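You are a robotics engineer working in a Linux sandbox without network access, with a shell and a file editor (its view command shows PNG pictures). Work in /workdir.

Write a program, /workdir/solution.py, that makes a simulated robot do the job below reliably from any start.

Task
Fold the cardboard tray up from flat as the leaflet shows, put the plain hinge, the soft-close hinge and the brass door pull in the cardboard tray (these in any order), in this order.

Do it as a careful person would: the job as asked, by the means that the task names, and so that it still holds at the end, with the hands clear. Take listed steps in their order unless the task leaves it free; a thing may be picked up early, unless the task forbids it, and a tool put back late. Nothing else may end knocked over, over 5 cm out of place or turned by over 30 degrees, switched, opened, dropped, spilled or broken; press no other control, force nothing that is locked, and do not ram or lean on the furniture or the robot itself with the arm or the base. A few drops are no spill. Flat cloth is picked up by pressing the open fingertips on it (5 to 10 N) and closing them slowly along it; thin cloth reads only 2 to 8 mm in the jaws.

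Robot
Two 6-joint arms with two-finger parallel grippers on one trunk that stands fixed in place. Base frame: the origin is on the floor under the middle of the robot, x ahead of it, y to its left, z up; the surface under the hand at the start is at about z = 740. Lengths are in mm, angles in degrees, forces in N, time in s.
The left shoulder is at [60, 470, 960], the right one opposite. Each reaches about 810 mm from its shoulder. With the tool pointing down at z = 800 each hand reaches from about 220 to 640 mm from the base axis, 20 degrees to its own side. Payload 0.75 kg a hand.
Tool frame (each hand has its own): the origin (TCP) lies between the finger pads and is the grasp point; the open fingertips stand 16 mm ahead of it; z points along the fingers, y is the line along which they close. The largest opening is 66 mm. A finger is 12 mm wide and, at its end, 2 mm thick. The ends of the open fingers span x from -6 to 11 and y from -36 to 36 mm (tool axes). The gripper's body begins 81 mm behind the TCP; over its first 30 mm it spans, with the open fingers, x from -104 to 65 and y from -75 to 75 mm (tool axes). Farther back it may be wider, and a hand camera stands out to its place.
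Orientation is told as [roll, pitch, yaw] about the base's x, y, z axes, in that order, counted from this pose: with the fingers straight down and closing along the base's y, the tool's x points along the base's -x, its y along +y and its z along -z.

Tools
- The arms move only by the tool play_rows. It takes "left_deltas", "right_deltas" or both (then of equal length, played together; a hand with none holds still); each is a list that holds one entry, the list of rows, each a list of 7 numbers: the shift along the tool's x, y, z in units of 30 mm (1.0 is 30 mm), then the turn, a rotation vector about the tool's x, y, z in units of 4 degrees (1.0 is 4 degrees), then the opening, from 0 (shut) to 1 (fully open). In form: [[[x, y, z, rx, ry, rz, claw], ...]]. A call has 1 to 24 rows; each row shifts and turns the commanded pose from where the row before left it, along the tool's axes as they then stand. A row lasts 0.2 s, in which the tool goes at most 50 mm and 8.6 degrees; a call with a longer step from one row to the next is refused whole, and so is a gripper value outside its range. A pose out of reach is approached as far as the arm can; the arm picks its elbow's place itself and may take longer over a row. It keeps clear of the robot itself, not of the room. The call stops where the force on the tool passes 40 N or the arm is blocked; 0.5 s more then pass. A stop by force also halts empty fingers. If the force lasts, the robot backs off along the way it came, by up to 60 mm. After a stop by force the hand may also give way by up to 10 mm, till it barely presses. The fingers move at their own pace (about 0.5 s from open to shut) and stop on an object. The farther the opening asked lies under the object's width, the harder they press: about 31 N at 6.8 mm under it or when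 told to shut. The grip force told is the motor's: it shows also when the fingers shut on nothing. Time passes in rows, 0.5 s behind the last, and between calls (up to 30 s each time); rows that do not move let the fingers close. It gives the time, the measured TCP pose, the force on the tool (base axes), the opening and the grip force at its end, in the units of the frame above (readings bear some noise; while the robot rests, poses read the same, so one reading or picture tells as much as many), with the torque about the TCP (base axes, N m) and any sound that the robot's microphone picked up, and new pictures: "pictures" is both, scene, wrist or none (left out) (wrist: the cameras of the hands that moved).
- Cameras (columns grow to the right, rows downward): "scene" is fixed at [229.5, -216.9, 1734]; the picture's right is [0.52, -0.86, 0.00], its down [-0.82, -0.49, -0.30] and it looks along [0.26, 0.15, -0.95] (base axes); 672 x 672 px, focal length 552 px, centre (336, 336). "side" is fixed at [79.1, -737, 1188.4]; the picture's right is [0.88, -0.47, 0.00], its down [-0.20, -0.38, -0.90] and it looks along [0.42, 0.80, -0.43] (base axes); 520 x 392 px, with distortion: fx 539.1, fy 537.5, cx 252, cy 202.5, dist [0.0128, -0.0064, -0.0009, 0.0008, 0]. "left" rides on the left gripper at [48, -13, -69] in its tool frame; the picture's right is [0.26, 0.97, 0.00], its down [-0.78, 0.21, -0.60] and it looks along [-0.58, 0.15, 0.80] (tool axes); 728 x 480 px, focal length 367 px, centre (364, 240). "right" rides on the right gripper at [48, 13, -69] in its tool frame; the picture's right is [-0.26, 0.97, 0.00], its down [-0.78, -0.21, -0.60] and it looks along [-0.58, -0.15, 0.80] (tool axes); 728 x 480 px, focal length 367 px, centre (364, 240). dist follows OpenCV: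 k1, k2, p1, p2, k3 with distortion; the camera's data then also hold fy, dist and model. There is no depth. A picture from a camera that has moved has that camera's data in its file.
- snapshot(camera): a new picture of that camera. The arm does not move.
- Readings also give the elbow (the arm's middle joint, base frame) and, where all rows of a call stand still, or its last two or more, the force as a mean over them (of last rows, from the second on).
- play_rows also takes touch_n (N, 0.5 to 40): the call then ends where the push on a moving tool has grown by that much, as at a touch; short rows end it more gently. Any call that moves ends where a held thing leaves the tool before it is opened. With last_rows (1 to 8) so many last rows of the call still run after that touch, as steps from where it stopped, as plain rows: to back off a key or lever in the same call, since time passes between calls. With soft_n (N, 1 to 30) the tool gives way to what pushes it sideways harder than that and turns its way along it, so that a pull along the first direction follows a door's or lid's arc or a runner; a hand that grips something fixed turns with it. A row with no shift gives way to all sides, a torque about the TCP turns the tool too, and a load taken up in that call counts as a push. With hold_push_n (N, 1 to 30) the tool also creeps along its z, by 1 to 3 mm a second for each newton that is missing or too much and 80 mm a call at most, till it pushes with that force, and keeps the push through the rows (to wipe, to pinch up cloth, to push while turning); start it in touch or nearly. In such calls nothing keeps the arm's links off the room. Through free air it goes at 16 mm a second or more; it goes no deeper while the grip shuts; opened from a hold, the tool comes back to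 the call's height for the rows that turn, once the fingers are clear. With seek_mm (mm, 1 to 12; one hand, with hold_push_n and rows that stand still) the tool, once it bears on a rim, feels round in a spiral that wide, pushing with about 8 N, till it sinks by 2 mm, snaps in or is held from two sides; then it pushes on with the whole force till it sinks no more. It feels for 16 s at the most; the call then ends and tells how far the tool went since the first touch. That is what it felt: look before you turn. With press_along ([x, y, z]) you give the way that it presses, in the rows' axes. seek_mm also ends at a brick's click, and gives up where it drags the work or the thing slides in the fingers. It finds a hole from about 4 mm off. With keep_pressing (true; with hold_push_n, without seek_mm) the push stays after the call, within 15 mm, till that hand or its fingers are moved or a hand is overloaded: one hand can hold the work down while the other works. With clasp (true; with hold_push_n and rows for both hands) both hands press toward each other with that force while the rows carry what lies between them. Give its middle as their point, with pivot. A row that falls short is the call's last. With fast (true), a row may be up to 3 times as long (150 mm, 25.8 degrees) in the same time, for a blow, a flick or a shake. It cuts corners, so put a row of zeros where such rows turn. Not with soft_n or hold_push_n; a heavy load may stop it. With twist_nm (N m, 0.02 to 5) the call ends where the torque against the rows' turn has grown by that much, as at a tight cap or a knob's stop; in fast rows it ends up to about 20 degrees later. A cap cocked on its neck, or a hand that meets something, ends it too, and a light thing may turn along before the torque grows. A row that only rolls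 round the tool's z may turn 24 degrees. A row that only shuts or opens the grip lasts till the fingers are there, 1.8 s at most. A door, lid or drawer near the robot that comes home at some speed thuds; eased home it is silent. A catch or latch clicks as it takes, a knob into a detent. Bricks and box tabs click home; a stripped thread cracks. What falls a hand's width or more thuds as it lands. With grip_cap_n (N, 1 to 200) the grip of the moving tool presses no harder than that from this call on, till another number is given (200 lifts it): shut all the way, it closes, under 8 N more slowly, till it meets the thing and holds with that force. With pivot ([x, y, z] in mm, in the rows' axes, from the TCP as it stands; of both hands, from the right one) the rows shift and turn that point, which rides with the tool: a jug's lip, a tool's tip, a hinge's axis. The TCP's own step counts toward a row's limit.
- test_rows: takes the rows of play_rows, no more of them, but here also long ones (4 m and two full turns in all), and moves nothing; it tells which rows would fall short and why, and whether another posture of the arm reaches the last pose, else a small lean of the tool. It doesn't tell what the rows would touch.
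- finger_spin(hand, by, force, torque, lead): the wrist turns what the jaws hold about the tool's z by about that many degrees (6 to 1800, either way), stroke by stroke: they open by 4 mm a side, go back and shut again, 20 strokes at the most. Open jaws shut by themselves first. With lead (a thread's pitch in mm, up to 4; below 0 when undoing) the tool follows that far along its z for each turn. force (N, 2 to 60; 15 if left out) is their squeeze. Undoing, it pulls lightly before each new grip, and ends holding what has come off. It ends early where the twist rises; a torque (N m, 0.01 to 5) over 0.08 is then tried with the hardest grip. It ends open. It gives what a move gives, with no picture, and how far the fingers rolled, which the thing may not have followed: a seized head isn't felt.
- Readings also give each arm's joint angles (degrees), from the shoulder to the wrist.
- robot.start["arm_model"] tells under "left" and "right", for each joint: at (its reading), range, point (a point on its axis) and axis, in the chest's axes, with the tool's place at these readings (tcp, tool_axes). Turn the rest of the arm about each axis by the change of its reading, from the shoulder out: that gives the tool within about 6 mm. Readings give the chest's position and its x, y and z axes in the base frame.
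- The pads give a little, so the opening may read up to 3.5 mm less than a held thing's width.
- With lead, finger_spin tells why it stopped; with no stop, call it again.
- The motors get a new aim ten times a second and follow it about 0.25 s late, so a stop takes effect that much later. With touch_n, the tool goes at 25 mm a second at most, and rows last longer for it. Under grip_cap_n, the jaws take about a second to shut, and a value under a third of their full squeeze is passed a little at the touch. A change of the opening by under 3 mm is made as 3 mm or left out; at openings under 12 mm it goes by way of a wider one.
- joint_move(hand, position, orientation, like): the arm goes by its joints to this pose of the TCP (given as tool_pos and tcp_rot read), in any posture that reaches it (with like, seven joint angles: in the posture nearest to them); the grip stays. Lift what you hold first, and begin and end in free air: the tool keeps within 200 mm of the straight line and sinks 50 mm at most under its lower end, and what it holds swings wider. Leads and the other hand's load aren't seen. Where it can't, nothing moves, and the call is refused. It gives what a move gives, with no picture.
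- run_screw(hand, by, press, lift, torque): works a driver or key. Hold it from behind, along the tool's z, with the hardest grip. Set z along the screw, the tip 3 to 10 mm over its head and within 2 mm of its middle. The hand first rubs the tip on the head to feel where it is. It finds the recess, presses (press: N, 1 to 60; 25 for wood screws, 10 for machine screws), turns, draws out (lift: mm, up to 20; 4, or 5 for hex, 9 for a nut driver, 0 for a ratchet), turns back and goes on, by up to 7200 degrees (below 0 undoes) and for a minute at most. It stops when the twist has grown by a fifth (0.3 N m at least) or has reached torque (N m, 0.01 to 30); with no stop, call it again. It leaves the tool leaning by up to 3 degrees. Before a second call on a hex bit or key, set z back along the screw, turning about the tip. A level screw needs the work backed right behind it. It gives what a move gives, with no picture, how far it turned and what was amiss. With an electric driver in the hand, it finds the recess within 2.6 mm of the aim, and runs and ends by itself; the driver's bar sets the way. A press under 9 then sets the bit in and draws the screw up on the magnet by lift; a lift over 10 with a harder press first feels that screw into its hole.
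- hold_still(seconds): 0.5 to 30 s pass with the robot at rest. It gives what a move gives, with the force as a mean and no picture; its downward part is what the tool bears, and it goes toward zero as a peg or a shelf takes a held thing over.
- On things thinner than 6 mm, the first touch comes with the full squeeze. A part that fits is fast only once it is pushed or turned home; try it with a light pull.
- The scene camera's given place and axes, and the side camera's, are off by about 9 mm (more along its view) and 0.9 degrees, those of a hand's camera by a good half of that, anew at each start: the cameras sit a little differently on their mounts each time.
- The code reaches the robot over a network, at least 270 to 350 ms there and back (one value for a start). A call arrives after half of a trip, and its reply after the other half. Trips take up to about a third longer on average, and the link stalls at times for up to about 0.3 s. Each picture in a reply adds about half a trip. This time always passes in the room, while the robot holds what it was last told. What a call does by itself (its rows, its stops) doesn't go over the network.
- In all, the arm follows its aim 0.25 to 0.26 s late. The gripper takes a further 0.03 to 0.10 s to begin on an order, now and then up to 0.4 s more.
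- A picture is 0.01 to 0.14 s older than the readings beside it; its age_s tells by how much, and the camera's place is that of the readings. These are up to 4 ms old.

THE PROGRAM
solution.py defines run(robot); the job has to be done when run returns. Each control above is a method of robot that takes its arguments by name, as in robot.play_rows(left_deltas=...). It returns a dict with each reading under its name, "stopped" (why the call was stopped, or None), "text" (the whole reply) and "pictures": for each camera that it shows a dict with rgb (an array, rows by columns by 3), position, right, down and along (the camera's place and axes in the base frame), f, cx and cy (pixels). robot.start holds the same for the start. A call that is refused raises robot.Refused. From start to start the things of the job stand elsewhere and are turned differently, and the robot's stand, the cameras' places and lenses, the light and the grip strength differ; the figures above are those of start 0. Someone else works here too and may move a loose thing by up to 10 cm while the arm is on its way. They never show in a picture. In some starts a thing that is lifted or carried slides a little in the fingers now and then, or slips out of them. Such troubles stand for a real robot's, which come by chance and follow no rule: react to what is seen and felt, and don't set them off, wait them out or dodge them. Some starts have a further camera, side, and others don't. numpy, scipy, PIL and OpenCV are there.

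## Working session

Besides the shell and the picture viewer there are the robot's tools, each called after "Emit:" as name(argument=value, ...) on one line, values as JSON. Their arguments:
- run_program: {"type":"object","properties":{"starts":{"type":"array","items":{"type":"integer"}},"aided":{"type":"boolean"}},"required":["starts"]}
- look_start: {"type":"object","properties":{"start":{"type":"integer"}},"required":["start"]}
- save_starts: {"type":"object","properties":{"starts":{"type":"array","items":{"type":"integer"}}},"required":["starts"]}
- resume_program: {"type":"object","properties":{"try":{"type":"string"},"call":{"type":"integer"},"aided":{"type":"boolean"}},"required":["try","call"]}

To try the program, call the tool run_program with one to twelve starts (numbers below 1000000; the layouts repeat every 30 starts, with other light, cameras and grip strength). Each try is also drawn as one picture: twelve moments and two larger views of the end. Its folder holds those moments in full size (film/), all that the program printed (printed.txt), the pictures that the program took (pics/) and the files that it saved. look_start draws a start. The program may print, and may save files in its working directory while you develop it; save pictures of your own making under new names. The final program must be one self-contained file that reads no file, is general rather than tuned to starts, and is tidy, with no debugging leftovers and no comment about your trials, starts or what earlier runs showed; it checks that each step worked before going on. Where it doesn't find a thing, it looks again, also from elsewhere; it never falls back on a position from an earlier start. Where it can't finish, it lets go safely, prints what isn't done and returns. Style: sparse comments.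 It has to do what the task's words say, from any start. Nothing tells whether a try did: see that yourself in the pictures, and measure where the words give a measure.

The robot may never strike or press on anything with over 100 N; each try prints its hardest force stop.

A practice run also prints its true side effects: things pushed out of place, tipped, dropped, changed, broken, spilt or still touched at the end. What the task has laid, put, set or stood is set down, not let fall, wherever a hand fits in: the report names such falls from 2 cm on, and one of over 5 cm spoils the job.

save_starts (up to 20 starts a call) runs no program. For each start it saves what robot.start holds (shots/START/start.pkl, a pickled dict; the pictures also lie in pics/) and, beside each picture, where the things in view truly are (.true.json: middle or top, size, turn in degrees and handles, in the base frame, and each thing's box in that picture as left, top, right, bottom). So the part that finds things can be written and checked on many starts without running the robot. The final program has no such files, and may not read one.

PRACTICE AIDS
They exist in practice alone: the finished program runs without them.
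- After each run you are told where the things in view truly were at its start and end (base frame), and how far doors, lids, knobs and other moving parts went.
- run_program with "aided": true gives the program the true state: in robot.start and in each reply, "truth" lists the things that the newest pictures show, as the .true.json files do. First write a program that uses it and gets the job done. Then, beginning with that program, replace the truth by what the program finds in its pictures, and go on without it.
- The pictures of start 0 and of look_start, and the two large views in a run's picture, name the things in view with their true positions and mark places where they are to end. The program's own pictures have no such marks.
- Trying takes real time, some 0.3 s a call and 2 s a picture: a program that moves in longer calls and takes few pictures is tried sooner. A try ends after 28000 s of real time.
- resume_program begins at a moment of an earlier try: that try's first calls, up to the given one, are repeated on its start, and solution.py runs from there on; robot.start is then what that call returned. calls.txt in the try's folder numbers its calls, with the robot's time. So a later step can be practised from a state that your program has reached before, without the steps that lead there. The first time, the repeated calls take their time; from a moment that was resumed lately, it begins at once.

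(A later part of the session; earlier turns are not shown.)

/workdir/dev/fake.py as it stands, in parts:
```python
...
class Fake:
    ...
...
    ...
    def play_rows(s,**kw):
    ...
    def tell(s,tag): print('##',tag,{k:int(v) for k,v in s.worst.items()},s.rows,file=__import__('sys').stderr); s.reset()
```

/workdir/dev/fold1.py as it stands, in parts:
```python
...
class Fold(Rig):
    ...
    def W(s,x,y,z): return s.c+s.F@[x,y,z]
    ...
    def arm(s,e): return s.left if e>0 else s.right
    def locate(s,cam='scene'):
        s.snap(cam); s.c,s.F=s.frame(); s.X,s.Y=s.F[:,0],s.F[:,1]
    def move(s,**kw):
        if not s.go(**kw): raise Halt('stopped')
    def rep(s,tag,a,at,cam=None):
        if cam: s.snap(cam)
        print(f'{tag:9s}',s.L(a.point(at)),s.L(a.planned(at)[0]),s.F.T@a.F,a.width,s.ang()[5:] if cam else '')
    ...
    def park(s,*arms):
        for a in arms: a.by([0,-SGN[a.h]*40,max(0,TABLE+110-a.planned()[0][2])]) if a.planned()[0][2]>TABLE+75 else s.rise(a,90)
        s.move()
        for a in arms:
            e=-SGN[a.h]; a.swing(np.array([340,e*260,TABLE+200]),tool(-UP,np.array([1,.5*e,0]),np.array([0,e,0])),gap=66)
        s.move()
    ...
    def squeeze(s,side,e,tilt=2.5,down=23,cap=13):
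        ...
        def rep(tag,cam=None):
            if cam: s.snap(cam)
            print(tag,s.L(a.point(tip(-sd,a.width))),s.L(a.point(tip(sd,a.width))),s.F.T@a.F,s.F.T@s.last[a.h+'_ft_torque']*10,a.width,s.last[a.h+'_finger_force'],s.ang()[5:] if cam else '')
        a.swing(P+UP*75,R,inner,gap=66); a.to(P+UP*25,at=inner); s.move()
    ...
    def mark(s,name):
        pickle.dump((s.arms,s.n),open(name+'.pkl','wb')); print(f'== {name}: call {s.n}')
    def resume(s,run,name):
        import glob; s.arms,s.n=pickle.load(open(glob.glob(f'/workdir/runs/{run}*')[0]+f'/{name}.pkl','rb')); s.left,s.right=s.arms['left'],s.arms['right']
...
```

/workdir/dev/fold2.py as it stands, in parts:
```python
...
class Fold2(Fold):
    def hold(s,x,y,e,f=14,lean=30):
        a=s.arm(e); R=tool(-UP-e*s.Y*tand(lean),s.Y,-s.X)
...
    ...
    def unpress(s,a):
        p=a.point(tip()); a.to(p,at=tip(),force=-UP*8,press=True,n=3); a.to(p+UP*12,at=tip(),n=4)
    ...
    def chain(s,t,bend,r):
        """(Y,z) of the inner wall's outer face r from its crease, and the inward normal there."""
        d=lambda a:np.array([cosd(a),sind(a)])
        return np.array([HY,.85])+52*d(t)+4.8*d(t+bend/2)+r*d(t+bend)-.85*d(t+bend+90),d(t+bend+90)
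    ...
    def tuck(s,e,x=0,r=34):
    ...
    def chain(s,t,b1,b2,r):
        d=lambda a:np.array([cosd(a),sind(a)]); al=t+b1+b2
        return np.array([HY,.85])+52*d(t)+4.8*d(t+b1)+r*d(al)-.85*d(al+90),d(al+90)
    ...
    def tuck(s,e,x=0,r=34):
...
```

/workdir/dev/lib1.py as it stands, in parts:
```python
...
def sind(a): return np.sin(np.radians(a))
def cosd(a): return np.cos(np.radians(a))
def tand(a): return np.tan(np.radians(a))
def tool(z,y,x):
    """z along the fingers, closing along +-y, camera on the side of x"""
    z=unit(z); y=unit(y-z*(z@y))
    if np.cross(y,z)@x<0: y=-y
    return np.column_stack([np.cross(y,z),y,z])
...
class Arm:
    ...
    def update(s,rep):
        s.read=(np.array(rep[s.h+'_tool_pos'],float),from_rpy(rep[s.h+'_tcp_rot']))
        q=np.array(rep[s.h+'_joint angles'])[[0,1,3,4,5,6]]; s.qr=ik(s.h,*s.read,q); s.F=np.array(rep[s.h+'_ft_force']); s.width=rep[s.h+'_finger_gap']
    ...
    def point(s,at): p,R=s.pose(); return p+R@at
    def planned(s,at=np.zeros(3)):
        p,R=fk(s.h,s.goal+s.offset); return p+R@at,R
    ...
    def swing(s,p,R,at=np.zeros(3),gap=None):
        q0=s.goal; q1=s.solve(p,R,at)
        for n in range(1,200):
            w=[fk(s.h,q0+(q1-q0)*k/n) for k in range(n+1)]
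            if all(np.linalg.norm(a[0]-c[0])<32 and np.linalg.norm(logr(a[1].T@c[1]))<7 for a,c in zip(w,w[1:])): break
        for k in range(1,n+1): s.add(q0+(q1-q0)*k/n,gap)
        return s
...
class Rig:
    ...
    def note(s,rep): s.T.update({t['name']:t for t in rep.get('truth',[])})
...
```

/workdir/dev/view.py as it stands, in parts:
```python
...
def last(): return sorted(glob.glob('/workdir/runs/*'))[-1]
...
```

```bash
cd /workdir; cat dev/fold2.py; cat dev/kin.py
```

```text
from fold1 import *
class Fold2(Fold):
    def hold(s,x,y,e,f=14,lean=30):
        a=s.arm(e); R=tool(-UP-e*s.Y*tand(lean),s.Y,-s.X)
        a.swing(s.W(x,y,120),R,tip(),gap=0); a.to(s.W(x,y,12),at=tip()); s.move(); s.press(a,f); s.move(); return a
    def peel(s,a,o,x,e,length,radius,top,lean=5,push=4,sink=2,tag=''):
        m=s.Y*e; R=tool(-UP-m*tand(lean),s.Y,-s.X); at=tip(np.sign(R[:,1]@m)); E=s.W(x,e*length,0)
        if np.linalg.norm(a.planned(at)[0]-E)>90: a.swing(E+m*4+UP*70,R,at,gap=66)
        else: a.to(E+m*4+UP*25,R,at,gap=66)
        a.to(E+m*4+UP*7,at=at); s.move()
        a.to(E+m*4-UP*sink,at=at,step=3); s.move(learn=False); p0=s.L(a.point(at))
        a.to(E-UP*sink,at=at,force=-m*push,n=6); o.to(o.planned(tip())[0],at=tip(),force=-UP*14+m*push*.7,press=True,n=6); s.move(); p1=s.L(a.point(at))
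        p=a.point(at); p[2]=TABLE; t=-np.degrees(sink/radius)
        while t<top:
            t+=np.degrees(np.interp(t,[0,8,20],[.5,.8,2])/radius); d=m*cosd(t)+UP*sind(t)
            a.add(a.solve(p+(d-m)*radius,R,at,a.goal),None,-d*push*np.interp(t,[20,50],[1,.7]),at)
        s.move(); s.snap(a.h); print(tag,p0,p1,s.L(a.point(at)),s.ang()[5:])
        o.to(o.planned(tip())[0],at=tip(),force=-UP*14,press=True); q=a.point(at); a.to(q+UP*3,at=at,n=3); a.to(E+m*15+UP*(q[2]-TABLE+8),at=at); s.move()
    def roll(s,a,side,e,peak=60,phi=42,skew=25):
        n=s.X*side; m=s.Y*e
        def pose(t):
            u=n*cosd(t)+UP*sind(t); w=UP*cosd(t)-n*sind(t); d=m*cosd(phi)+w*sind(phi)
            return s.W(side*HX,e*103.4,.85)+u*28+d*44,tool(-d*cosd(skew)-u*sind(skew),w*cosd(phi)-m*sind(phi),-s.X if side<0 else s.X),w
        G,R,_=pose(0); low=tip(-np.sign(R[2,1])); P=G+R@(low-tip()); P[2]=TABLE+6
        a.to(P+m*35+UP*30,R,low,gap=66); a.to(P+m*35,at=low); s.move(); a.to(P,at=low,step=10); s.move(); s.rep('in',a,low,a.h)
        for g in (50,34,18,0,0,0): a.to(G,R,tip(),gap=g)
        s.move(); s.rep('pinch',a,tip(),a.h)
        for t in np.arange(5,peak+1,5):
            G,R,w=pose(t); a.to(G,R,tip(),force=w*1.5)
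            if t%20==0: s.move(); s.rep(f'roll {t}',a,tip(),a.h)
        for t in np.arange(peak-5,.58*(peak-14),-5): G,R,w=pose(t); a.to(G,R,tip())
        a.to(G,gap=30,at=tip(),n=3); a.to(G-R[:,2]*45,at=tip()); a.by(UP*30); s.move(); s.rep('free',a,tip(),a.h)
    def wall(s,side,e,peak=148,wait=8,lean=18):
        a=s.arm(e); n=s.X*side; y=e*65
        R=tool(-UP-n*tand(lean)-e*s.Y*tand(20 if side>0 else 10),s.X,s.Y*e); at=tip(np.sign(R[:,1]@n))
        pt=lambda u,z:s.W(side*(HX+u),y,z)
        a.swing(pt(60,75),R,at,gap=66); s.move()
        o=s.hold(-side*20,-e*70,-e,lean=20)
        a.to(pt(58,12),at=at); s.move()
        def arc(t):
            k=12; f=lean+5
            if t<90-f: u,z=WALL*cosd(t)-k*sind(f),WALL*sind(t)-k*cosd(f)
            else: u,z=(WALL-k)*cosd(t),(WALL-k)*sind(t)
            out=n*sind(t)-UP*cosd(t)
            return pt(u,z+.85)+out*.85,-out*1.6*np.interp(t,[26,40],[0,1])
        for t in np.linspace(26,peak,21):
            p,f=arc(t); a.to(p,at=at,force=f,step=8)
            if s.verbose and min(abs(t-v) for v in (50,87,105,124))<3: s.move(); s.rep(f'arc {t:.0f}',a,at,a.h)
        s.move(); s.rep('peak',a,at,a.h)
        s.r.hold_still(seconds=wait); s.n+=1; s.rep('held',a,at,a.h)
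        for t in np.linspace(peak,70,6): a.to(arc(t)[0],at=at)
        a.by(UP*60); s.unpress(o); s.move(); s.rep('free',a,at,a.h); s.park(a,o)
    def unpress(s,a):
        p=a.point(tip()); a.to(p,at=tip(),force=-UP*8,press=True,n=3); a.to(p+UP*12,at=tip(),n=4)
    def flatten(s,a,side,e,t=27):
        n=s.X*side; m=s.Y*e; u=n*cosd(t)+UP*sind(t); w=UP*cosd(t)-n*sind(t)
        P=s.W(side*HX,e*103.4,.85)+u*22+m*50; R=tool(-UP-m*tand(15),s.X,m)
        a.to(P+UP*60,at=tip()); a.swing(P+w*45,R,tip(),gap=0); a.to(P+w*18,at=tip()); s.move()
        a.to(P-w*1.5,at=tip(),step=5); a.to(P-w*1.5,at=tip(),n=8); s.move(learn=False); s.rep('flat',a,tip(),a.h)
        a.to(P+w*20,at=tip(),step=8); a.by(UP*45); s.move(); s.rep('free',a,tip(),a.h)
    def wall(s,side,e,o=None,peak=148,wait=8,lean=18):
        a=s.arm(e); n=s.X*side; y=e*65
        R=tool(-UP-n*tand(lean)-e*s.Y*tand(20 if side>0 else 10),s.X,s.Y*e); at=tip(np.sign(R[:,1]@n))
        pt=lambda u,z:s.W(side*(HX+u),y,z)
        if o: s.unpress(o); o.by(UP*70); s.move()
        o=s.hold(-side*15,-e*65,-e,lean=20)
        a.swing(pt(60,75),R,at,gap=66); a.to(pt(58,12),at=at); s.move()
        def arc(t):
            k=12; f=lean+5
            if t<90-f: u,z=WALL*cosd(t)-k*sind(f),WALL*sind(t)-k*cosd(f)
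            else: u,z=(WALL-k)*cosd(t),(WALL-k)*sind(t)
            out=n*sind(t)-UP*cosd(t)
            return pt(u,z+.85)+out*.85,-out*1.8*np.interp(t,[26,40],[0,1])
        for t in np.linspace(26,peak,21):
            p,f=arc(t); a.to(p,at=at,force=f,step=8)
            if s.verbose and min(abs(t-v) for v in (87,111,130))<3: s.move(); s.rep(f'arc {t:.0f}',a,at,a.h)
        s.move(); s.rep('peak',a,at,a.h)
        s.r.hold_still(seconds=wait); s.n+=1; s.rep('held',a,at,a.h)
        for t in np.linspace(peak,70,6): a.to(arc(t)[0],at=at)
        a.by(UP*60); s.move(); s.unpress(o); s.move(); s.rep('free',a,at,a.h); s.park(a,o)
    def ear(s,side,e,peak=157,wait=7,t=86,cam=1):
        a=s.arm(e); n=s.X*side; m=s.Y*e; u=n*cosd(t)+UP*sind(t); w=UP*cosd(t)-n*sind(t)
        def pose(phi):
            d=m*cosd(phi)+w*sind(phi); nu=w*cosd(phi)-m*sind(phi)
            return s.W(side*HX,e*103.4,.85)+u*32+d*48,tool(-u,nu,d*cam),nu
        G,R,_=pose(0); a.swing(G+UP*55,R,tip(),gap=40); s.move(); a.to(G,at=tip(),step=15); s.move()
        for g in (25,10,0,0,0): a.to(G,at=tip(),gap=g)
        s.move(); s.rep('pinch',a,tip(),a.h)
        for phi in np.linspace(0,peak,28)[1:]:
            G,R,nu=pose(phi); a.to(G,R,tip(),force=nu*.4)
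            if s.verbose and min(abs(phi-v) for v in (45,90,130))<3: s.move(); s.rep(f'ear {phi:.0f}',a,tip(),a.h)
        s.move(); s.rep('peak',a,tip(),a.h); s.r.hold_still(seconds=wait); s.n+=1
        for phi in np.linspace(peak,92,12)[1:]: G,R,nu=pose(phi); a.to(G,R,tip())
        a.to(G,at=tip(),gap=24,n=3); a.by(UP*55); s.move(); s.rep('free',a,tip(),a.h)
    def chain(s,t,bend,r):
        """(Y,z) of the inner wall's outer face r from its crease, and the inward normal there."""
        d=lambda a:np.array([cosd(a),sind(a)])
        return np.array([HY,.85])+52*d(t)+4.8*d(t+bend/2)+r*d(t+bend)-.85*d(t+bend+90),d(t+bend+90)
    def rear(s,e,x=0,lean=28):
        a=s.arm(e); m=s.Y*e; R=tool(-UP-m*tand(lean),s.Y,-s.X); at=tip(np.sign(R[:,1]@m)); P=lambda v:s.W(x,e*v[0],v[1])
        a.to(P((226,30)),R,at,gap=66); a.to(P((224,5)),at=at,step=10); s.move(); s.rep('low',a,at)
        a.to(P((207,4)),at=at,step=6)
        for t,bend in ((3,15),(20,28),(45,35),(70,38),(90,40),(90,60),(90,80),(90,100),(90,115)):
            p,nu=s.chain(t,bend,38); a.to(P(p),at=at,force=(m*nu[0]+UP*nu[1])*(.5 if bend<50 else 1.1),step=8)
            if s.verbose and (t in (20,70) or bend in (60,100)): s.move(); s.rep(f'{t} {bend}',a,at,a.h)
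        s.move(); s.r.hold_still(seconds=4); s.n+=1; s.rep('peak',a,at,a.h)
        for t,bend in ((90,90),(88,62),(70,58),(45,55),(30,50)): a.to(P(s.chain(t,bend,38)[0]),at=at,step=15)
        a.by(m*15+UP*75); s.move(); s.rep('free',a,at,a.h)
    def tuck(s,e,x=0,r=34):
        a=s.arm(e); m=s.Y*e; P=lambda v:s.W(x,e*v[0],v[1])
        def put(v,lean,gap,f=np.zeros(3),step=8):
            R=tool(-UP-m*tand(lean),s.Y,-s.X); sd=-np.sign(R[:,1]@m); a.to(P(v),R,tip(sd,gap),gap=gap,force=f,step=step); return tip(sd,gap)
        put((175,135),25,66,step=30); at=put((165,75),25,66,step=20); s.move(); s.rep('behind',a,at)
        for t,bend in ((50,55),(70,55),(90,58),(90,75),(90,90),(90,100),(90,110),(90,120),(90,130),(90,140),(90,150),(90,160),(90,170),(90,180)):
            p,nu=s.chain(t,bend,r); lean=min(25,max(0,180-bend-10))
            gap=min(66,(HY+.85-p[0])/cosd(lean)+np.interp(bend,[60,100],[16,0])) if t==90 else 66
            at=put(p,lean,gap,(m*nu[0]*(bend<90)+UP*nu[1])*1.1)
            if s.verbose and bend in (75,100,130,160,180): s.move(); s.rep(f'{t} {bend}',a,at,a.h)
        for k in range(3): a.to(a.planned(tip())[0],at=tip(),gap=0)
        s.move(); s.rep('shut',a,tip(),a.h)
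        a.to(a.planned(tip())[0],at=tip(),gap=30,n=3); a.by(UP*70); s.move(); s.rep('free',a,tip(),a.h)
    def chain(s,t,b1,b2,r):
        d=lambda a:np.array([cosd(a),sind(a)]); al=t+b1+b2
        return np.array([HY,.85])+52*d(t)+4.8*d(t+b1)+r*d(al)-.85*d(al+90),d(al+90)
    def rear(s,e,x=0,lean=28,root=9):
        a=s.arm(e); m=s.Y*e; R=tool(-UP-m*tand(lean),s.Y,-s.X); at=tip(np.sign(R[:,1]@m)); P=lambda v:s.W(x,e*v[0],v[1])
        a.to(P((226,30)),R,at,gap=66); a.to(P((224,5)),at=at,step=10); s.move()
        a.to(P((207,4)),at=at,step=6)
        for t,b1,b2,r,f in ((3,0,15,40,.3),(20,5,25,38,.5),(45,4,25,22,.6),(70,3,23,root,.8),(90,3,23,root,1),(90,20,35,root,3),(90,40,35,root,3),(90,60,35,root,3),(90,80,35,root,3),(90,100,35,root,3)):
            p,nu=s.chain(t,b1,b2,r); a.to(P(p),at=at,force=(m*nu[0]+UP*nu[1])*f,step=8 if f<2 else 2)
            if s.verbose and t>=70: s.move(); s.rep(f'{t} {b1}',a,at,a.h)
        s.r.hold_still(seconds=4); s.n+=1; s.rep('peak',a,at,a.h)
        for t,b1,b2 in ((90,70,25),(88,48,20),(70,48,20),(45,45,20),(30,45,20)): a.to(P(s.chain(t,b1,b2,root+5)[0]),at=at,step=15)
        a.by(m*35+UP*75); s.move(); s.rep('free',a,at,a.h)
    def tuck(s,e,x=0,r=34):
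        a=s.arm(e); m=s.Y*e; P=lambda v:s.W(x,e*v[0],v[1])
        def put(v,lean,gap,f=np.zeros(3),step=8):
            R=tool(-UP-m*tand(lean),s.Y,-s.X); sd=-np.sign(R[:,1]@m); a.to(P(v),R,tip(sd,gap),gap=gap,force=f,step=step); return tip(sd,gap)
        put((175,135),25,66,step=30); at=put((165,75),25,66,step=20); s.move()
        for t,bend in ((50,55),(70,55),(90,58),(90,75),(90,90),(90,100),(90,110),(90,120),(90,130),(90,140),(90,150),(90,160),(90,170),(90,180)):
            b1=min(90,bend*.7); p,nu=s.chain(t,b1,bend-b1,r); lean=min(25,max(0,180-bend-10))
            gap=min(66,(HY+.85-p[0])/cosd(lean)+np.interp(bend,[60,100],[16,0])) if t==90 else 66
            at=put(p,lean,gap,(m*nu[0]*(bend<90)+UP*nu[1])*1.1)
            if s.verbose and bend in (100,130,160,180): s.move(); s.rep(f'{t} {bend}',a,at,a.h)
        for k in range(3): a.to(a.planned(tip())[0],at=tip(),gap=0)
        s.move(); s.rep('shut',a,tip(),a.h)
        a.to(a.planned(tip())[0],at=tip(),gap=30,n=3); a.by(UP*70); s.move(); s.rep('free',a,tip(),a.h)
    def rear(s,e,x=0,root=9):
        a=s.arm(e); m=s.Y*e; T=lambda lean:tool(-UP-m*tand(lean),s.Y,-s.X); at=tip(np.sign(T(45)[:,1]@m)); P=lambda v:s.W(x,e*v[0],v[1])
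        a.to(P((226,30)),T(48),at,gap=66); a.to(P((224,5)),at=at,step=10); s.move()
        for v in ((195,5),(170,6),(151,9)): a.to(P(v),at=at,force=-m*.5,step=6)
        s.move(); s.rep('under',a,at,a.h)
        for t in range(20,90,11):
            a.to(P((HY+44*cosd(t)+.85*sind(t),.85+44*sind(t))),T(np.interp(t,[20,75],[48,28])),at,force=(UP*cosd(t)-m*sind(t)),step=8)
        s.move(); s.rep('up',a,at,a.h)
        for t,b1,b2,r,f in ((84,3,23,root,.8),(90,3,23,root,1),(90,20,35,root,3),(90,40,35,root,3),(90,60,35,root,3),(90,80,35,root,3),(90,100,35,root,3)):
            p,nu=s.chain(t,b1,b2,r); a.to(P(p),at=at,force=(m*nu[0]+UP*nu[1])*f,step=4 if f<2 else 2)
            s.move(); s.rep(f'{t} {b1}',a,at,a.h)
        s.r.hold_still(seconds=4); s.n+=1; s.rep('peak',a,at,a.h)
        for t,b1,b2 in ((90,70,25),(88,48,20),(70,48,20),(45,45,20),(30,45,20)): a.to(P(s.chain(t,b1,b2,root+5)[0]),at=at,step=15)
        a.by(m*35+UP*75); s.move(); s.rep('free',a,at,a.h)
    def tuck(s,e,x=0,r=30):
        a=s.arm(e); m=s.Y*e; P=lambda v:s.W(x,e*v[0],v[1])
        def put(v,lean,gap,f=np.zeros(3),step=8):
            R=tool(-UP-m*tand(lean),s.Y,-s.X); sd=-np.sign(R[:,1]@m); a.to(P(v),R,tip(sd,gap),gap=gap,force=f,step=step); return tip(sd,gap)
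        put((175,135),25,66,step=30); at=put((165,75),25,66,step=20); s.move()
        for t,bend in ((50,55),(70,55),(90,58),(90,75),(90,90),(90,100),(90,110),(90,120),(90,130),(90,140),(90,150),(90,160),(90,170),(90,180)):
            b1=max(8,min(bend-128,54)); p,nu=s.chain(t,b1,bend-b1,r); lean=min(25,max(0,180-bend-10))
            gap=min(66,(HY+.85-p[0])/cosd(lean)+np.interp(bend,[60,100],[16,0])) if t==90 else 66
            at=put(p,lean,gap,(m*nu[0]*(bend<90)+UP*nu[1])*1.1)
        s.move(); s.rep('down',a,at,a.h)
import numpy as np
from scipy.spatial.transform import Rotation as Rot
R0=np.diag([-1.,1,-1])
def rv(v): return Rot.from_rotvec(np.radians(v)).as_matrix()
def logr(R): return np.degrees(Rot.from_matrix(R).as_rotvec())
def from_rpy(a): return Rot.from_euler('xyz',a,degrees=True).as_matrix()@R0
def Rx(a):
    c,s=np.cos(np.radians(a)),np.sin(np.radians(a)); return np.array([[1,0,0],[0,c,-s],[0,s,c]])
def Ry(a):
    c,s=np.cos(np.radians(a)),np.sin(np.radians(a)); return np.array([[c,0,s],[0,1,0],[-s,0,c]])
def Rz(a):
    c,s=np.cos(np.radians(a)),np.sin(np.radians(a)); return np.array([[c,-s,0],[s,c,0],[0,0,1]])
SGN={'left':-1,'right':1}
LO=np.array([-175,-104,2,-175,-105,-175.]); HI=np.array([175,70,178,175,126,175.])
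def shoulder(h): return np.array([60,-470.*SGN[h],960])
def fk(h,q,full=False):
    s=SGN[h]; A=Rz(s*q[0]); B=A@Ry(q[1]); e=shoulder(h)+B@[60,0,300]
    C=B@Ry(q[2]); w=e+C@[0,0,300]; D=C@Rz(s*q[3]); E=D@Ry(q[4]); R=E@Rz(s*q[5])
    p=w+R[:,2]*200
    if full: return p,R,[shoulder(h),shoulder(h),e,w,w,w],[s*A[:,2],A[:,1],B[:,1],s*C[:,2],D[:,1],s*E[:,2]]
    return p,R
def jac(h,q):
    p,R,P,Ax=fk(h,q,True)
    return np.array([np.r_[np.cross(a,p-o),a] for o,a in zip(P,Ax)]).T
L1=np.hypot(60,300); A1=np.degrees(np.arctan2(60,300))
def ik(h,p,R,near=None):
    s=SGN[h]; w=p-200*R[:,2]-shoulder(h)
    q0=s*np.degrees(np.arctan2(w[1],w[0])); r=np.hypot(w[0],w[1]); d=np.hypot(r,w[2])
    c=(d*d-L1*L1-300*300)/(2*L1*300)
    if abs(c)>1: return None
    b=np.arccos(c); a=np.arctan2(r,w[2])-np.arctan2(300*np.sin(b),L1+300*np.cos(b))
    q1=np.degrees(a)-A1; q2=np.degrees(b)+A1
    M=(Rz(s*q0)@Ry(q1+q2)).T@R
    q4=np.degrees(np.arccos(np.clip(M[2,2],-1,1))); q3=s*np.degrees(np.arctan2(M[1,2],M[0,2])); q5=s*np.degrees(np.arctan2(M[2,1],-M[2,0]))
    q=np.array([q0,q1,q2,q3,q4,q5])
    if near is not None:
        alt=q+[0,0,0,180,-2*q4,180]
        q,alt=(near+(a-near+180)%360-180 for a in (q,alt))
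        if np.abs(alt-near).sum()<np.abs(q-near).sum(): q=alt
    return q
def margin(q): return -99 if q is None else min((q-LO).min(),(HI-q).min())
if __name__=='__main__':
    import pickle
    for k in range(5):
        st=pickle.load(open(f'/workdir/shots/{k}/start.pkl','rb'))
        for h in SGN:
            q=np.array(st[h+'_joint angles'])[[0,1,3,4,5,6]]
            p,R=fk(h,q); P=np.array(st[h+'_tool_pos']); Q=from_rpy(st[h+'_tcp_rot'])
            print(h,np.round(p-P,1),np.round(logr(R@Q.T),2),np.round(ik(h,P,Q)-q,2))
```

```bash
cd /workdir; cat runs/038_start18/printed.txt; cat runs/038_start18/calls.txt | tail -8; cat dev/fake.py dev/f1.py dev/view.py; ls runs/038_start18 runs/038_start18/pics | head -30
```

```text
STOP stopped in row 3 (left hand): the held thing left the tool; the commanded pose is now the 
Traceback (most recent call last):
  File "solution.py", line 7, in run
    b.tuck(e); b.unpress(o); b.move(); b.mark('down')
    ~~~~~~^^^
  File "/workdir/dev/fold2.py", line 171, in tuck
    s.move(); s.rep('down',a,at,a.h)
    ~~~~~~^^
  File "/workdir/dev/fold1.py", line 12, in move
    if not s.go(**kw): raise Halt('stopped')
                       ^^^^^^^^^^^^^^^^^^^^^
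lib1.Halt: stopped
178 361.6 s hold_still
179 362.0 s snapshot
180 365.8 s play_rows
181 366.1 s snapshot
182 366.6 s snapshot
183 369.0 s play_rows
184 374.7 s play_rows
185 376.7 s play_rows
"""Offline stand-in: follows the commands exactly and reports joint margins and clearances."""
import pickle
from lib1 import *
from scipy.spatial.transform import Rotation as Rot
def rpy(R): return Rot.from_matrix(R@R0.T).as_euler('xyz',degrees=True)
BOX=[((-104,-25,-125),(-55,25,-81)),((-60,-75,-111),(40,75,-81)),((30,-35,-100),(68,35,-60)),((-35,-40,-230),(35,40,-111))]
def cloud():
    P=[]
    for a,b in BOX:
        g=np.stack(np.meshgrid(*[np.linspace(u,v,max(2,int((v-u)/14)+1)) for u,v in zip(a,b)]),-1).reshape(-1,3); P.append(g)
    return np.vstack(P)
CL=cloud()
def dist(P):
    return np.min([np.linalg.norm(np.maximum(np.maximum(np.array(a)-P,P-np.array(b)),0),axis=1).min() for a,b in BOX])
class Fake:
    def __init__(s,k=18,tray=(405,0,-10)):
        s.start=pickle.load(open(f'/workdir/shots/{k}/start.pkl','rb')); s.state=dict(s.start); s.tray=tray; s.rows=0
        s.pose={h:(np.array(s.start[h+'_tool_pos']),from_rpy(s.start[h+'_tcp_rot'])) for h in SIDES}; s.q={h:np.array(s.start[h+'_joint angles'])[[0,1,3,4,5,6]] for h in SIDES}
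        s.start['truth']=s.reply()['truth']; s.reset()
    def reset(s): s.worst=dict(margin=99,hands=999,slab=999,xmax=0,low=999,over=999)
    def reply(s):
        r=dict(s.state); r.update(stopped=None,text='',pictures={c:None for c in ('scene','side','left','right')},truth=[dict(name='cardboard tray',centre=[s.tray[0],s.tray[1],741],yaw=s.tray[2]+90)]); return r
    def snapshot(s,**k): return s.reply()
    hold_still=snapshot
    def play_rows(s,**kw):
        R={h:kw[h+'_deltas'][0] for h in SIDES if h+'_deltas' in kw}; w=s.worst
        for i in range(len(list(R.values())[0])):
            s.rows+=1
            for h,rows in R.items():
                r=np.array(rows[i]); p,Q=s.pose[h]; s.pose[h]=p+Q@r[:3]*30,Q@rv(r[3:6]*4); s.q[h]=ik(h,*s.pose[h],s.q[h])
                s.state.update({h+'_tool_pos':s.pose[h][0],h+'_tcp_rot':rpy(s.pose[h][1]),h+'_joint angles':np.insert(s.q[h],2,0),h+'_finger_gap':max(r[6]*66,57 if kw.get('grip_cap_n',200)<99 or 39<r[6]*66<41 else 0)})
                w['margin']=min(w['margin'],margin(s.q[h]))
            C={h:s.pose[h][0]+CL@s.pose[h][1].T for h in SIDES}
            w['hands']=min(w['hands'],dist((C['left']-s.pose['right'][0])@s.pose['right'][1])); A=np.vstack(list(C.values()))
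            w['slab']=min(w['slab'],np.hypot(np.maximum(A[:,0]-190,0),np.maximum(A[:,2]-833,0)).min()); w['xmax']=max(w['xmax'],(A[:,0]-.35*(A[:,2]-740)).max()); w['low']=min(w['low'],A[:,2].min()-740)
            B=(A-[s.tray[0],s.tray[1],740])@Rz(s.tray[2]); B=B[(np.abs(np.abs(B[:,0])-71)<12)&(np.abs(B[:,1])<175)]
            if len(B): w['over']=min(w['over'],B[:,2].min())
        return s.reply()
    def tell(s,tag): print('##',tag,{k:int(v) for k,v in s.worst.items()},s.rows,file=__import__('sys').stderr); s.reset()
from fold2 import *; from fake import *
for tray in [(402,0,-12),(402,0,-3)]:
    r=Fake(tray=tray); b=Fold2(r); b.locate(); b.park(b.left,b.right); r.reset()
    for e in (1,-1):
      a=b.arm(e); o=b.hold(0,-e*55,-e,lean=20)
      b.peel(a,o,0,e,213.6,53.4,55,5,4.5,1); r.tell('peel'); b.rear(e); r.tell('rear'); b.tuck(e); r.tell('tuck')
      b.unpress(o); b.park(b.left,b.right); r.reset()
import sys,glob,os,numpy as np,cv2
from PIL import Image
def last(): return sorted(glob.glob('/workdir/runs/*'))[-1]
def grid(files,cols=3,w=600,out='/workdir/dev/a.png',crop=None):
    ims=[]
    for f in files:
        im=np.array(Image.open(f).convert('RGB'))
        if crop: im=im[crop[1]:crop[3],crop[0]:crop[2]]
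        h=int(w*0.72); k=min(w/im.shape[1],h/im.shape[0])
        im=cv2.resize(im,None,fx=k,fy=k,interpolation=cv2.INTER_AREA if k<1 else cv2.INTER_CUBIC)
        c=np.zeros((h,w,3),'u1'); c[:im.shape[0],:im.shape[1]]=im[:h,:w]
        cv2.putText(c,os.path.basename(f)[:-4],(4,16),0,0.55,(255,255,0),1); ims.append(c)
    while len(ims)%cols: ims.append(ims[0]*0)
    Image.fromarray(np.vstack([np.hstack(ims[i:i+cols]) for i in range(0,len(ims),cols)])).save(out)
if __name__=='__main__':
    d=last() if sys.argv[1]=='-' else glob.glob('/workdir/runs/'+sys.argv[1]+'*')[0]
    cols,w=int(sys.argv[2]),int(sys.argv[3])
    fs=[]
    for pat in sys.argv[4:]: fs+=sorted(glob.glob(d+'/pics/'+pat+'.png')) or sorted(glob.glob(d+'/'+pat+'.png'))
    print(d,[os.path.basename(f) for f in fs]); grid(fs,cols,w)
runs/038_start18:
calls.txt
film
film.png
pics
printed.txt
solution.py

runs/038_start18/pics:
226_left.json
226_left.png
227_scene.json
227_scene.png
```

```bash
cd /workdir; cat shots/18/pics/*scene*.true.json | head -c 6000; ls shots/18 shots/18/pics
```

```text
{"time_s": 0.0, "things": [{"name": "cardboard tray", "centre": [444.0, -6.0, 741.0], "size": [211.0, 142.0, 2.0], "yaw": -80.0, "tilt": 0, "foot_top_z": [740.0, 742.0], "box": [236, 352, 373, 462]}, {"name": "plain hinge", "centre": [343.0, -306.0, 750.0], "size": [100.0, 56.0, 21.0], "yaw": -1.0, "tilt": 0, "foot_top_z": [740.0, 761.0], "box": [114, 345, 146, 399]}, {"name": "cardboard tray inside", "top": [448.0, -5.0, 742.0], "size": [172.0, 116.0], "yaw": -80.0}, {"name": "soft-close hinge", "centre": [554.0, -272.0, 754.0], "size": [100.0, 56.0, 28.0], "yaw": -169.0, "tilt": 0, "foot_top_z": [740.0, 768.0], "box": [138, 458, 175, 520]}, {"name": "brass door pull", "centre": [368.0, 429.0, 754.0], "size": [120.0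, 22.0, 28.0], "yaw": -5.0, "tilt": 0, "foot_top_z": [740.0, 768.0], "box": [520, 303, 543, 366]}, {"name": "cardboard tray right front ear", "centre": [374.0, -156.0, 741.0], "handles": [[383.0, -182.0, 741.0]], "moves": "turns", "axis": [-0.98, -0.18, 0.0], "pivot": [366.0, -125.0, 741.0], "now": 0.0, "shut_open": [90.0, 0.0], "box": [196, 360, 237, 395]}, {"name": "cardboard tray right outer wall", "centre": [467.0, -136.0, 741.0], "moves": "turns", "axis": [-0.98, -0.18, 0.0], "pivot": [463.0, -110.0, 741.0], "now": 0.0, "shut_open": [90.0, 0.0], "box": [207, 386, 256, 472]}, {"name": "cardboard tray right wall top", "centre": [472.0, -164.0, 741.0], "moves": "turns", "axis": [-0.98, -0.18, 0.0], "pivot": [472.0, -161.0, 741.0], "now": 0.0, "shut_open": [90.0, 0.0], "box": [205, 396, 226, 471]}, {"name": "cardboard tray left front ear", "centre": [326.0, 110.0, 741.0], "handles": [[326.0, 138.0, 741.0]], "moves": "turns", "axis": [0.98, 0.18, 0.0], "pivot": [330.0, 79.0, 741.0], "now": 0.0, "shut_open": [90.0, 0.0], "box": [338, 323, 380, 351]}, {"name": "cardboard tray right inner wall", "centre": [477.0, -191.0, 741.0], "handles": [[480.0, -209.0, 741.0]], "moves": "turns", "axis": [-0.98, -0.18, 0.0], "pivot": [473.0, -166.0, 741.0], "now": 0.0, "shut_open": [90.0, 0.0], "box": [178, 396, 224, 478]}, {"name": "cardboard tray left outer wall", "centre": [421.0, 124.0, 741.0], "moves": "turns", "axis": [0.98, 0.18, 0.0], "pivot": [426.0, 98.0, 741.0], "now": 0.0, "shut_open": [90.0, 0.0], "box": [348, 343, 401, 425]}, {"name": "cardboard tray left wall top", "centre": [416.0, 152.0, 741.0], "moves": "turns", "axis": [0.98, 0.18, 0.0], "pivot": [417.0, 149.0, 741.0], "now": 0.0, "shut_open": [90.0, 0.0], "box": [375, 344, 403, 414]}, {"name": "cardboard tray front wall",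 "centre": [349.0, -23.0, 741.0], "moves": "turns", "axis": [-0.18, 0.98, 0.0], "pivot": [374.0, -18.0, 741.0], "now": 0.0, "shut_open": [90.0, 0.0], "box": [230, 327, 347, 385]}, {"name": "cardboard tray left inner wall", "centre": [411.0, 179.0, 741.0], "handles": [[408.0, 197.0, 741.0]], "moves": "turns", "axis": [0.98, 0.18, 0.0], "pivot": [416.0, 154.0, 741.0], "now": 0.0, "shut_open": [90.0, 0.0], "box": [377, 338, 429, 414]}, {"name": "cardboard tray right back ear", "centre": [562.0, -122.0, 741.0], "handles": [[563.0, -150.0, 741.0]], "moves": "turns", "axis": [-0.98, -0.18, 0.0], "pivot": [558.0, -91.0, 741.0], "now": 0.0, "shut_open": [90.0, 0.0], "box": [221, 463, 266, 497]}, {"name": "cardboard tray left back ear", "centre": [515.0, 144.0, 741.0], "handles": [[506.0, 170.0, 741.0]], "moves": "turns", "axis": [0.98, 0.18, 0.0], "pivot": [522.0, 113.0, 741.0], "now": 0.0, "shut_open": [90.0, 0.0], "box": [372, 416, 414, 453]}]}shots/18:
pics
start.pkl

shots/18/pics:
000_left.json
000_left.png
000_left.true.json
000_right.json
000_right.png
000_right.true.json
000_scene.json
000_scene.png
000_scene.true.json
000_side.json
000_side.png
000_side.true.json
```

```bash
cd /workdir; cat > solution.py <<'EOF'
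import sys,os,re; sys.path.insert(0,'/workdir/dev')
from fold2 import *
class B(Fold2):
    def go(s,learn=True,**kw):
        busy=[a for a in s.arms.values() if a.way]; n=max(len(a.way) for a in busy)
        todo={a.h:a.way+[a.way[-1]]*(n-len(a.way)) for a in busy}
        i=0
        while i<n:
            rows={}
            for a in busy: a.way=todo[a.h][i:i+24]; rows[a.h]=a.rows()
            m=max(map(len,rows.values()))
            for r in rows.values(): r+=[[0,0,0,0,0,0,r[-1][6]]]*(m-len(r))
            s.last=s.r.play_rows(**{h+'_deltas':[r] for h,r in rows.items()},**kw); s.n+=1; s.note(s.last)
            for a in s.arms.values(): a.update(s.last)
            for l in s.last['text'].split('\n'):
                if any(w in l for w in ('reach','sound','heard','short','click')): print('  >',l[:200])
            if s.last['stopped']:
                print('STOP',s.last['stopped'])
                if 'left the tool' in s.last['stopped']:
                    for a in busy: a.cmd=a.read
                    i+=int(re.search(r'row (\d+)',s.last['stopped'])[1])-1; continue
                for a in s.arms.values(): a.cmd=a.read; a.goal=a.qr.copy(); a.force=np.zeros(3); a.sense*=0
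                return False
            i+=24
        for a in busy:
            if learn and not a.force.any(): a.bias+=np.clip(a.goal-a.qr,-1,1)*np.abs(a.sense)*0.7
        return True
def run(robot):
    b=B(robot); b.resume('035','reared'); b.locate(); e=1
    a=b.arm(e); o=b.arm(-e)
    b.ang=lambda f=b.ang:' '.join(w for w in f().split() if w[:3] in('low','lwt','liw','lfe','lbe'))
    b.tuck(e); b.rep('holder',o,tip()); b.unpress(o); b.move(); b.mark('down')
    P=a.planned(tip())[0]
    for cap in (8,14,20,200):
        a.to(P,at=tip(),gap=0,n=6); b.go(grip_cap_n=cap); b.rep(f'cap {cap}',a,tip(),a.h); print(b.last[a.h+'_finger_force'])
        for d in (10,20,30,38):
            a.to(P-UP*d,at=tip(),gap=0,step=3); ok=b.go(learn=False); b.rep(f'  {d}',a,tip(),a.h)
            if not ok or a.point(tip())[2]<P[2]-7: break
        a.to(a.point(tip()),at=tip(),gap=0,n=3); b.go(learn=False); a.to(a.point(tip()),at=tip(),gap=10,n=3); b.go(learn=False); b.rep('ease',a,tip(),a.h)
        a.to(P,at=tip(),gap=10,n=2); b.go()
    a.to(P,at=tip(),gap=30,n=3); a.by(UP*70); b.go(grip_cap_n=200); b.rep('free',a,tip(),a.h)
EOF
```

```text
(no output)
```

Emit:
resume_program(try="035", call=181, aided=true)

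```text
refused: try: one of 027_start18, 028_start18, 029_start18, 030_start18, 031_start18, 032_start18, 033_start18, 034_start18, 035_start18, 036_start18, 037_start18, 038_start18
```

Emit:
resume_program(try="035_start18", call=181, aided=true)

```text
start 18: the program ran to its end; ended at 434 s after 52 calls; force stops 0; side effects: fittings is still touched; fittings left side is still touched; fittings left inner is still touched; picture: runs/039_start18/film.png
truly, at the start (base frame, mm): cardboard tray middle [444.0, -6.0, 741.0], turned -80.0 degrees; plain hinge middle [343.0, -306.0, 750.0], turned -1.0 degrees; cardboard tray inside top [448.0, -5.0, 742.0], turned -80.0 degrees; soft-close hinge middle [554.0, -272.0, 754.0], turned -169.0 degrees; brass door pull middle [368.0, 429.0, 754.0], turned -5.0 degrees; cardboard tray right front ear middle [374.0, -156.0, 741.0], turned to 0.0 degrees (shut 90.0, open 0.0); cardboard tray right outer wall middle [467.0, -136.0, 741.0], turned to 0.0 degrees (shut 90.0, open 0.0); cardboard tray right wall top middle [472.0, -164.0, 741.0], turned to 0.0 degrees (shut 90.0, open 0.0); cardboard tray left front ear middle [326.0, 110.0, 741.0], turned to 0.0 degrees (shut 90.0, open 0.0); cardboard tray right inner wall middle [477.0, -191.0, 741.0], turned to 0.0 degrees (shut 90.0, open 0.0); cardboard tray left outer wall middle [421.0, 124.0, 741.0], turned to 0.0 degrees (shut 90.0, open 0.0); cardboard tray left wall top middle [416.0, 152.0, 741.0], turned to 0.0 degrees (shut 90.0, open 0.0); cardboard tray front wall middle [349.0, -23.0, 741.0], turned to 0.0 degrees (shut 90.0, open 0.0); cardboard tray left inner wall middle [411.0, 179.0, 741.0], turned to 0.0 degrees (shut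 90.0, open 0.0); cardboard tray right back ear middle [562.0, -122.0, 741.0], turned to 0.0 degrees (shut 90.0, open 0.0); cardboard tray left back ear middle [515.0, 144.0, 741.0], turned to 0.0 degrees (shut 90.0, open 0.0)
truly, at the end (base frame, mm): cardboard tray middle [404.0, 23.0, 771.0], turned -101.0 degrees; plain hinge middle [343.0, -306.0, 750.0], turned -1.0 degrees; cardboard tray inside top [407.0, 22.0, 772.0], turned -101.0 degrees; soft-close hinge middle [554.0, -272.0, 754.0], turned -169.0 degrees; brass door pull middle [368.0, 429.0, 754.0], turned -5.0 degrees; cardboard tray left wall top middle [422.0, 122.0, 847.0], turned to 33.3 degrees (shut 90.0, open 0.0); cardboard tray left inner wall middle [418.0, 99.0, 837.0], turned to 83.3 degrees (shut 90.0, open 0.0); cardboard tray left outer wall middle [423.0, 124.0, 819.0], turned to 79.4 degrees (shut 90.0, open 0.0); cardboard tray left back ear middle [463.0, 110.0, 819.0], turned to 88.3 degrees (shut 90.0, open 0.0); cardboard tray right outer wall middle [380.0, -104.0, 746.0], turned to 1.6 degrees (shut 90.0, open 0.0); cardboard tray left front ear middle [381.0, 125.0, 819.0], turned to 89.5 degrees (shut 90.0, open 0.0); cardboard tray right wall top middle [374.0, -132.0, 741.0], turned to 5.4 degrees (shut 90.0, open 0.0); cardboard tray right back ear middle [450.0, -126.0, 768.0], turned to 0.4 degrees (shut 90.0, open 0.0); cardboard tray right front ear middle [306.0, -99.0, 768.0], turned to -0.1 degrees (shut 90.0, open 0.0); cardboard tray back wall middle [475.0, 4.0, 797.0], turned to 84.3 degrees (shut 90.0, open 0.0); cardboard tray right inner wall middle [369.0, -159.0, 741.0], turned to 4.5 degrees (shut 90.0, open 0.0)
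truly, parts that move: cardboard tray right front ear turns from 90 (shut) to 0 (open) degrees: 0 at the start, -0.1 to 0 on the way, -0.1 at the end; cardboard tray right outer wall turns from 90 (shut) to 0 (open) degrees: 0 at the start, 0 to 1.6 on the way, 1.6 at the end; cardboard tray right wall top turns from 90 (shut) to 0 (open) degrees: 0 at the start, 0 to 5.4 on the way, 5.4 at the end; cardboard tray left front ear turns from 90 (shut) to 0 (open) degrees: 0 at the start, 0 to 93.1 on the way, 89.5 at the end; cardboard tray right inner wall turns from 90 (shut) to 0 (open) degrees: 0 at the start, 0 to 4.5 on the way, 4.5 at the end; cardboard tray left outer wall turns from 90 (shut) to 0 (open) degrees: 0 at the start, 0 to 90.5 on the way, 79.4 at the end; cardboard tray left wall top turns from 90 (shut) to 0 (open) degrees: 0 at the start, 0 to 59.6 on the way, 33.3 at the end; cardboard tray front wall turns from 90 (shut) to 0 (open) degrees: 0 at the start, 0 to 85.8 on the way, 85.2 at the end
down      [  2.  100.   27.5] [  0.  101.2  25.8] [ 0.4 -1.6  5.7] 6.3 0.0 lfe=90.0 liw=126.4 low=90.5 lwt=51.1
holder    [ -1.  -58.9   2.2] [  0.2 -56.    2.7] [-1.1  0.2 16.8] 0.0 
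== down: call 187
cap 8     [  1.9 103.2  27.3] [  0.  103.9  25.8] [ 4.1 -2.6  4.4] 5.5 0.0 lfe=90.0 liw=125.0 low=90.5 lwt=54.5
8.3
  10      [  2.4 103.2  24.5] [  0.  103.9  15.8] [-8.   5.2 14.5] 5.9 0.0 lfe=90.0 liw=124.5 low=90.5 lwt=55.0
  20      [  3.6 103.   16.4] [  0.  103.9   5.8] [-3.4  3.4 16.1] 5.9 9.9 lfe=89.9 liw=120.1 low=90.3 lwt=59.6
ease      [  8.2 101.7  25.7] [  6.1 102.2  21.9] [-5.4  2.5 -1.8] 9.6 9.7 lfe=89.7 liw=120.3 low=90.0 lwt=54.0
cap 14    [ -0.5 104.6  24. ] [  0.  103.9  25.8] [12.  -7.  -4.7] 5.5 9.9 lfe=89.9 liw=122.2 low=90.3 lwt=57.5
14.5
  10      [ -0.7 103.3  19. ] [  0.  103.9  15.8] [-1.   0.4  2.6] 5.5 9.9 lfe=89.9 liw=122.3 low=90.4 lwt=57.3
  20      [  0.4 102.6  16. ] [  0.  103.9   5.8] [-0.6  0.9 13.1] 5.5 9.9 lfe=89.9 liw=122.3 low=90.4 lwt=57.3
ease      [ -2.  103.1  17.8] [ -0.9 102.6  17.6] [ 7.9 -5.6  0.9] 10.4 9.7 lfe=89.7 liw=122.9 low=90.1 lwt=50.2
cap 20    [ -1.3 103.7  26.2] [  0.  103.9  25.8] [ 5.2 -3.3 -5.5] 5.2 0.0 lfe=90.0 liw=125.6 low=90.5 lwt=53.9
20.3
  10      [  3.7 101.7  21.6] [ -0.  103.9  15.8] [ 1.7 -1.1  2.3] 5.2 0.0 lfe=90.0 liw=125.5 low=90.5 lwt=54.0
  20      [  4.  101.6  17.6] [  0.  103.9   5.8] [-3.1  1.5 13.5] 5.2 0.0 lfe=90.0 liw=125.3 low=90.5 lwt=54.2
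ease      [10.3 97.6 31.8] [ 7.2 99.6 25.5] [-3.9  2.8 -3.1] 8.9 9.9 lfe=89.9 liw=125.7 low=90.4 lwt=49.0
cap 200   [  1.4 103.4  26.9] [  0.  103.9  25.8] [ 8.6 -6.2  0.6] 5.2 0.0 lfe=90.0 liw=124.4 low=90.5 lwt=55.1
25.0
  10      [  0.9 104.2  20.6] [  0.  103.9  15.8] [ 1.1 -0.1  3. ] 5.2 0.0 lfe=90.0 liw=124.5 low=90.5 lwt=55.1
  20      [  1.7 103.6  19.6] [  0.  103.9   5.8] [-10.    5.8  19.5] 5.2 0.0 lfe=90.0 liw=124.6 low=90.5 lwt=54.9
  30      [  4.5 101.4  19.6] [  0.  103.9  -4.2] [-13.9   8.8  27.4] 5.2 0.0 lfe=90.0 liw=124.4 low=90.5 lwt=55.1
  38      [10.6 97.6 19.6] [  0.  103.9 -12.2] [-12.2   7.9  32.7] 5.2 0.0 lfe=90.0 liw=124.0 low=90.4 lwt=55.6
ease      [12.2 95.3 35.6] [11.3 96.5 28.7] [-1.   0.5 -2.8] 9.6 9.8 lfe=89.8 liw=123.0 low=90.2 lwt=50.4
free      [  0.1 103.7  96.2] [  0.  103.9  95.8] [ 0.1  0.6 -6.1] 29.6 8.3 lfe=89.5 liw=83.4 low=79.4 lwt=33.3
```

```bash
cd /workdir; cat > dev/fold3.py <<'EOF'
import re
from fold2 import *
class Fold3(Fold2):
    def go(s,learn=True,**kw):
        busy=[a for a in s.arms.values() if a.way]; n=max(len(a.way) for a in busy)
        todo={a.h:a.way+[a.way[-1]]*(n-len(a.way)) for a in busy}
        i=0
        while i<n:
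            rows={}
            for a in busy: a.way=todo[a.h][i:i+24]; rows[a.h]=a.rows()
            m=max(map(len,rows.values()))
            for r in rows.values(): r+=[[0,0,0,0,0,0,r[-1][6]]]*(m-len(r))
            for j in range(0,m,24):
                s.last=s.r.play_rows(**{h+'_deltas':[r[j:j+24]] for h,r in rows.items()},**kw); s.n+=1; s.note(s.last)
                if s.last['stopped']: break
            for a in s.arms.values(): a.update(s.last)
            for l in s.last['text'].split('\n'):
                if any(w in l for w in ('reach','sound','heard','short','click','clear')): print('  >',l[:200])
            if s.last['stopped']:
                print('STOP',s.last['stopped'])
                if 'left the tool' in s.last['stopped']:
                    for a in busy: a.cmd=a.read
                    i+=int(re.search(r'row (\d+)',s.last['stopped'])[1])-1; continue
                for a in s.arms.values(): a.cmd=a.read; a.goal=a.qr.copy(); a.force=np.zeros(3); a.sense*=0
                return False
            i+=24
        for a in busy:
            if learn and not a.force.any(): a.bias+=np.clip(a.goal-a.qr,-1,1)*np.abs(a.sense)*0.7
        return True
    def rear(s,e,x=0,lean=28):
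        a=s.arm(e); m=s.Y*e; R=tool(-UP-m*tand(lean),s.Y,-s.X); at=tip(np.sign(R[:,1]@m)); P=lambda v:s.W(x,e*v[0],v[1])
        a.to(P((226,30)),R,at,gap=66); a.to(P((224,5)),at=at,step=10); s.move()
        a.to(P((207,4)),at=at,step=6)
        for t,bend in ((3,15),(20,28),(45,35),(70,38),(90,40),(90,60),(90,80),(90,100),(90,115)):
            p,nu=s.chain(t,bend/2,bend/2,38); a.to(P(p),at=at,force=(m*nu[0]+UP*nu[1])*(.5 if bend<50 else 1.1),step=8)
        s.move(); s.r.hold_still(seconds=4); s.n+=1; s.rep('peak',a,at,a.h)
        for t,bend in ((90,90),(88,62),(70,58),(45,55),(30,50)): a.to(P(s.chain(t,bend/2,bend/2,38)[0]),at=at,step=15)
        a.by(m*15+UP*75); s.move(); s.rep('free',a,at,a.h)
    def latch(s,e,x=-50,az=45,lean=45,forces=(4,8,12,16,20)):
        o=s.arm(-e); m=s.Y*e; d=s.X*sind(az)+m*cosd(az); R=tool(-UP+d*tand(lean),d,-s.X); at=tip(); P=s.W(x,e*104,56)
        s.unpress(o); o.by(UP*75); o.to(P-d*25+UP*25,R,at); o.to(P+UP*8,at=at); s.move(); s.rep('over',o,at,o.h)
        for f in forces:
            o.to(P,at=at,force=-UP*f,press=True,n=4); s.move(); s.rep(f'press {f}',o,at,o.h)
        o.to(o.point(at),at=at,force=-UP*8,press=True,n=3); o.to(o.point(at)+UP*12,at=at,n=4); o.by(UP*25-d*40); s.move()
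EOF
cat > dev/f3.py <<'EOF'
from fold3 import *; from fake import *
import io,contextlib
for az,lean,x in [(45,45,-50),(30,45,-50),(60,45,-50),(45,35,-50),(45,52,-50),(0,45,-50)]:
  for e in (1,-1):
   with contextlib.redirect_stdout(io.StringIO()):
    r=Fake(tray=(402,0,-8)); b=Fold3(r); b.locate(); b.park(b.left,b.right); r.reset()
    a=b.arm(e); o=b.hold(0,-e*55,-e,lean=20); a.swing(b.W(0,e*200,120),tool(-UP-e*b.Y*tand(25),b.Y,-b.X)); b.move()
    b.tuck(e,40); 
    if az==45==lean: r.tell('tuck')
    r.reset()
    try: b.latch(e,x,az,lean); r.tell(f'latch {az} {lean} {e}')
    except Halt as h: print(h,file=__import__('sys').stderr)
EOF
cd dev; python3 f3.py
```

```text
## tuck {'margin': 18, 'hands': 54, 'slab': 127, 'xmax': 535, 'low': 47, 'over': 47} 75
right cannot reach [356.   92.9 760.9] [ 69.4  50.3  79.4 -66.8  24.3 178.9]
## tuck {'margin': 22, 'hands': 54, 'slab': 122, 'xmax': 497, 'low': 46, 'over': 47} 75
left cannot reach [334.2 -84.9 776.1] [ 66.7  43.7  89.7 -76.2  10.  175.8]
right cannot reach [357.6  85.7 751.2] [ 64.5  48.6  85.7 -80.8   8.9 179.6]
## latch 30 45 -1 {'margin': 22, 'hands': 8, 'slab': 26, 'xmax': 498, 'low': 21, 'over': 22} 124
right cannot reach [343.8 100.6 821. ] [ 74.3  48.4  69.4 -52.9  44.5 175.7]
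left cannot reach [318.3 -80.6 821. ] [ 72.8  39.   88.1 -62.2  27.2 175.6]
## latch 45 35 1 {'margin': 16, 'hands': 0, 'slab': 8, 'xmax': 522, 'low': 37, 'over': 37} 125
## latch 45 35 -1 {'margin': 22, 'hands': 3, 'slab': 10, 'xmax': 498, 'low': 35, 'over': 35} 125
right cannot reach [351.1  78.6 820. ] [ 68.9  40.   89.1 -75.6  21.8 182.7]
## latch 45 52 -1 {'margin': 22, 'hands': 32, 'slab': 0, 'xmax': 498, 'low': 6, 'over': 35} 127
## latch 0 45 1 {'margin': 18, 'hands': 0, 'slab': 84, 'xmax': 522, 'low': 15, 'over': 15} 123
## latch 0 45 -1 {'margin': 19, 'hands': 0, 'slab': 76, 'xmax': 498, 'low': 14, 'over': 15} 123
```

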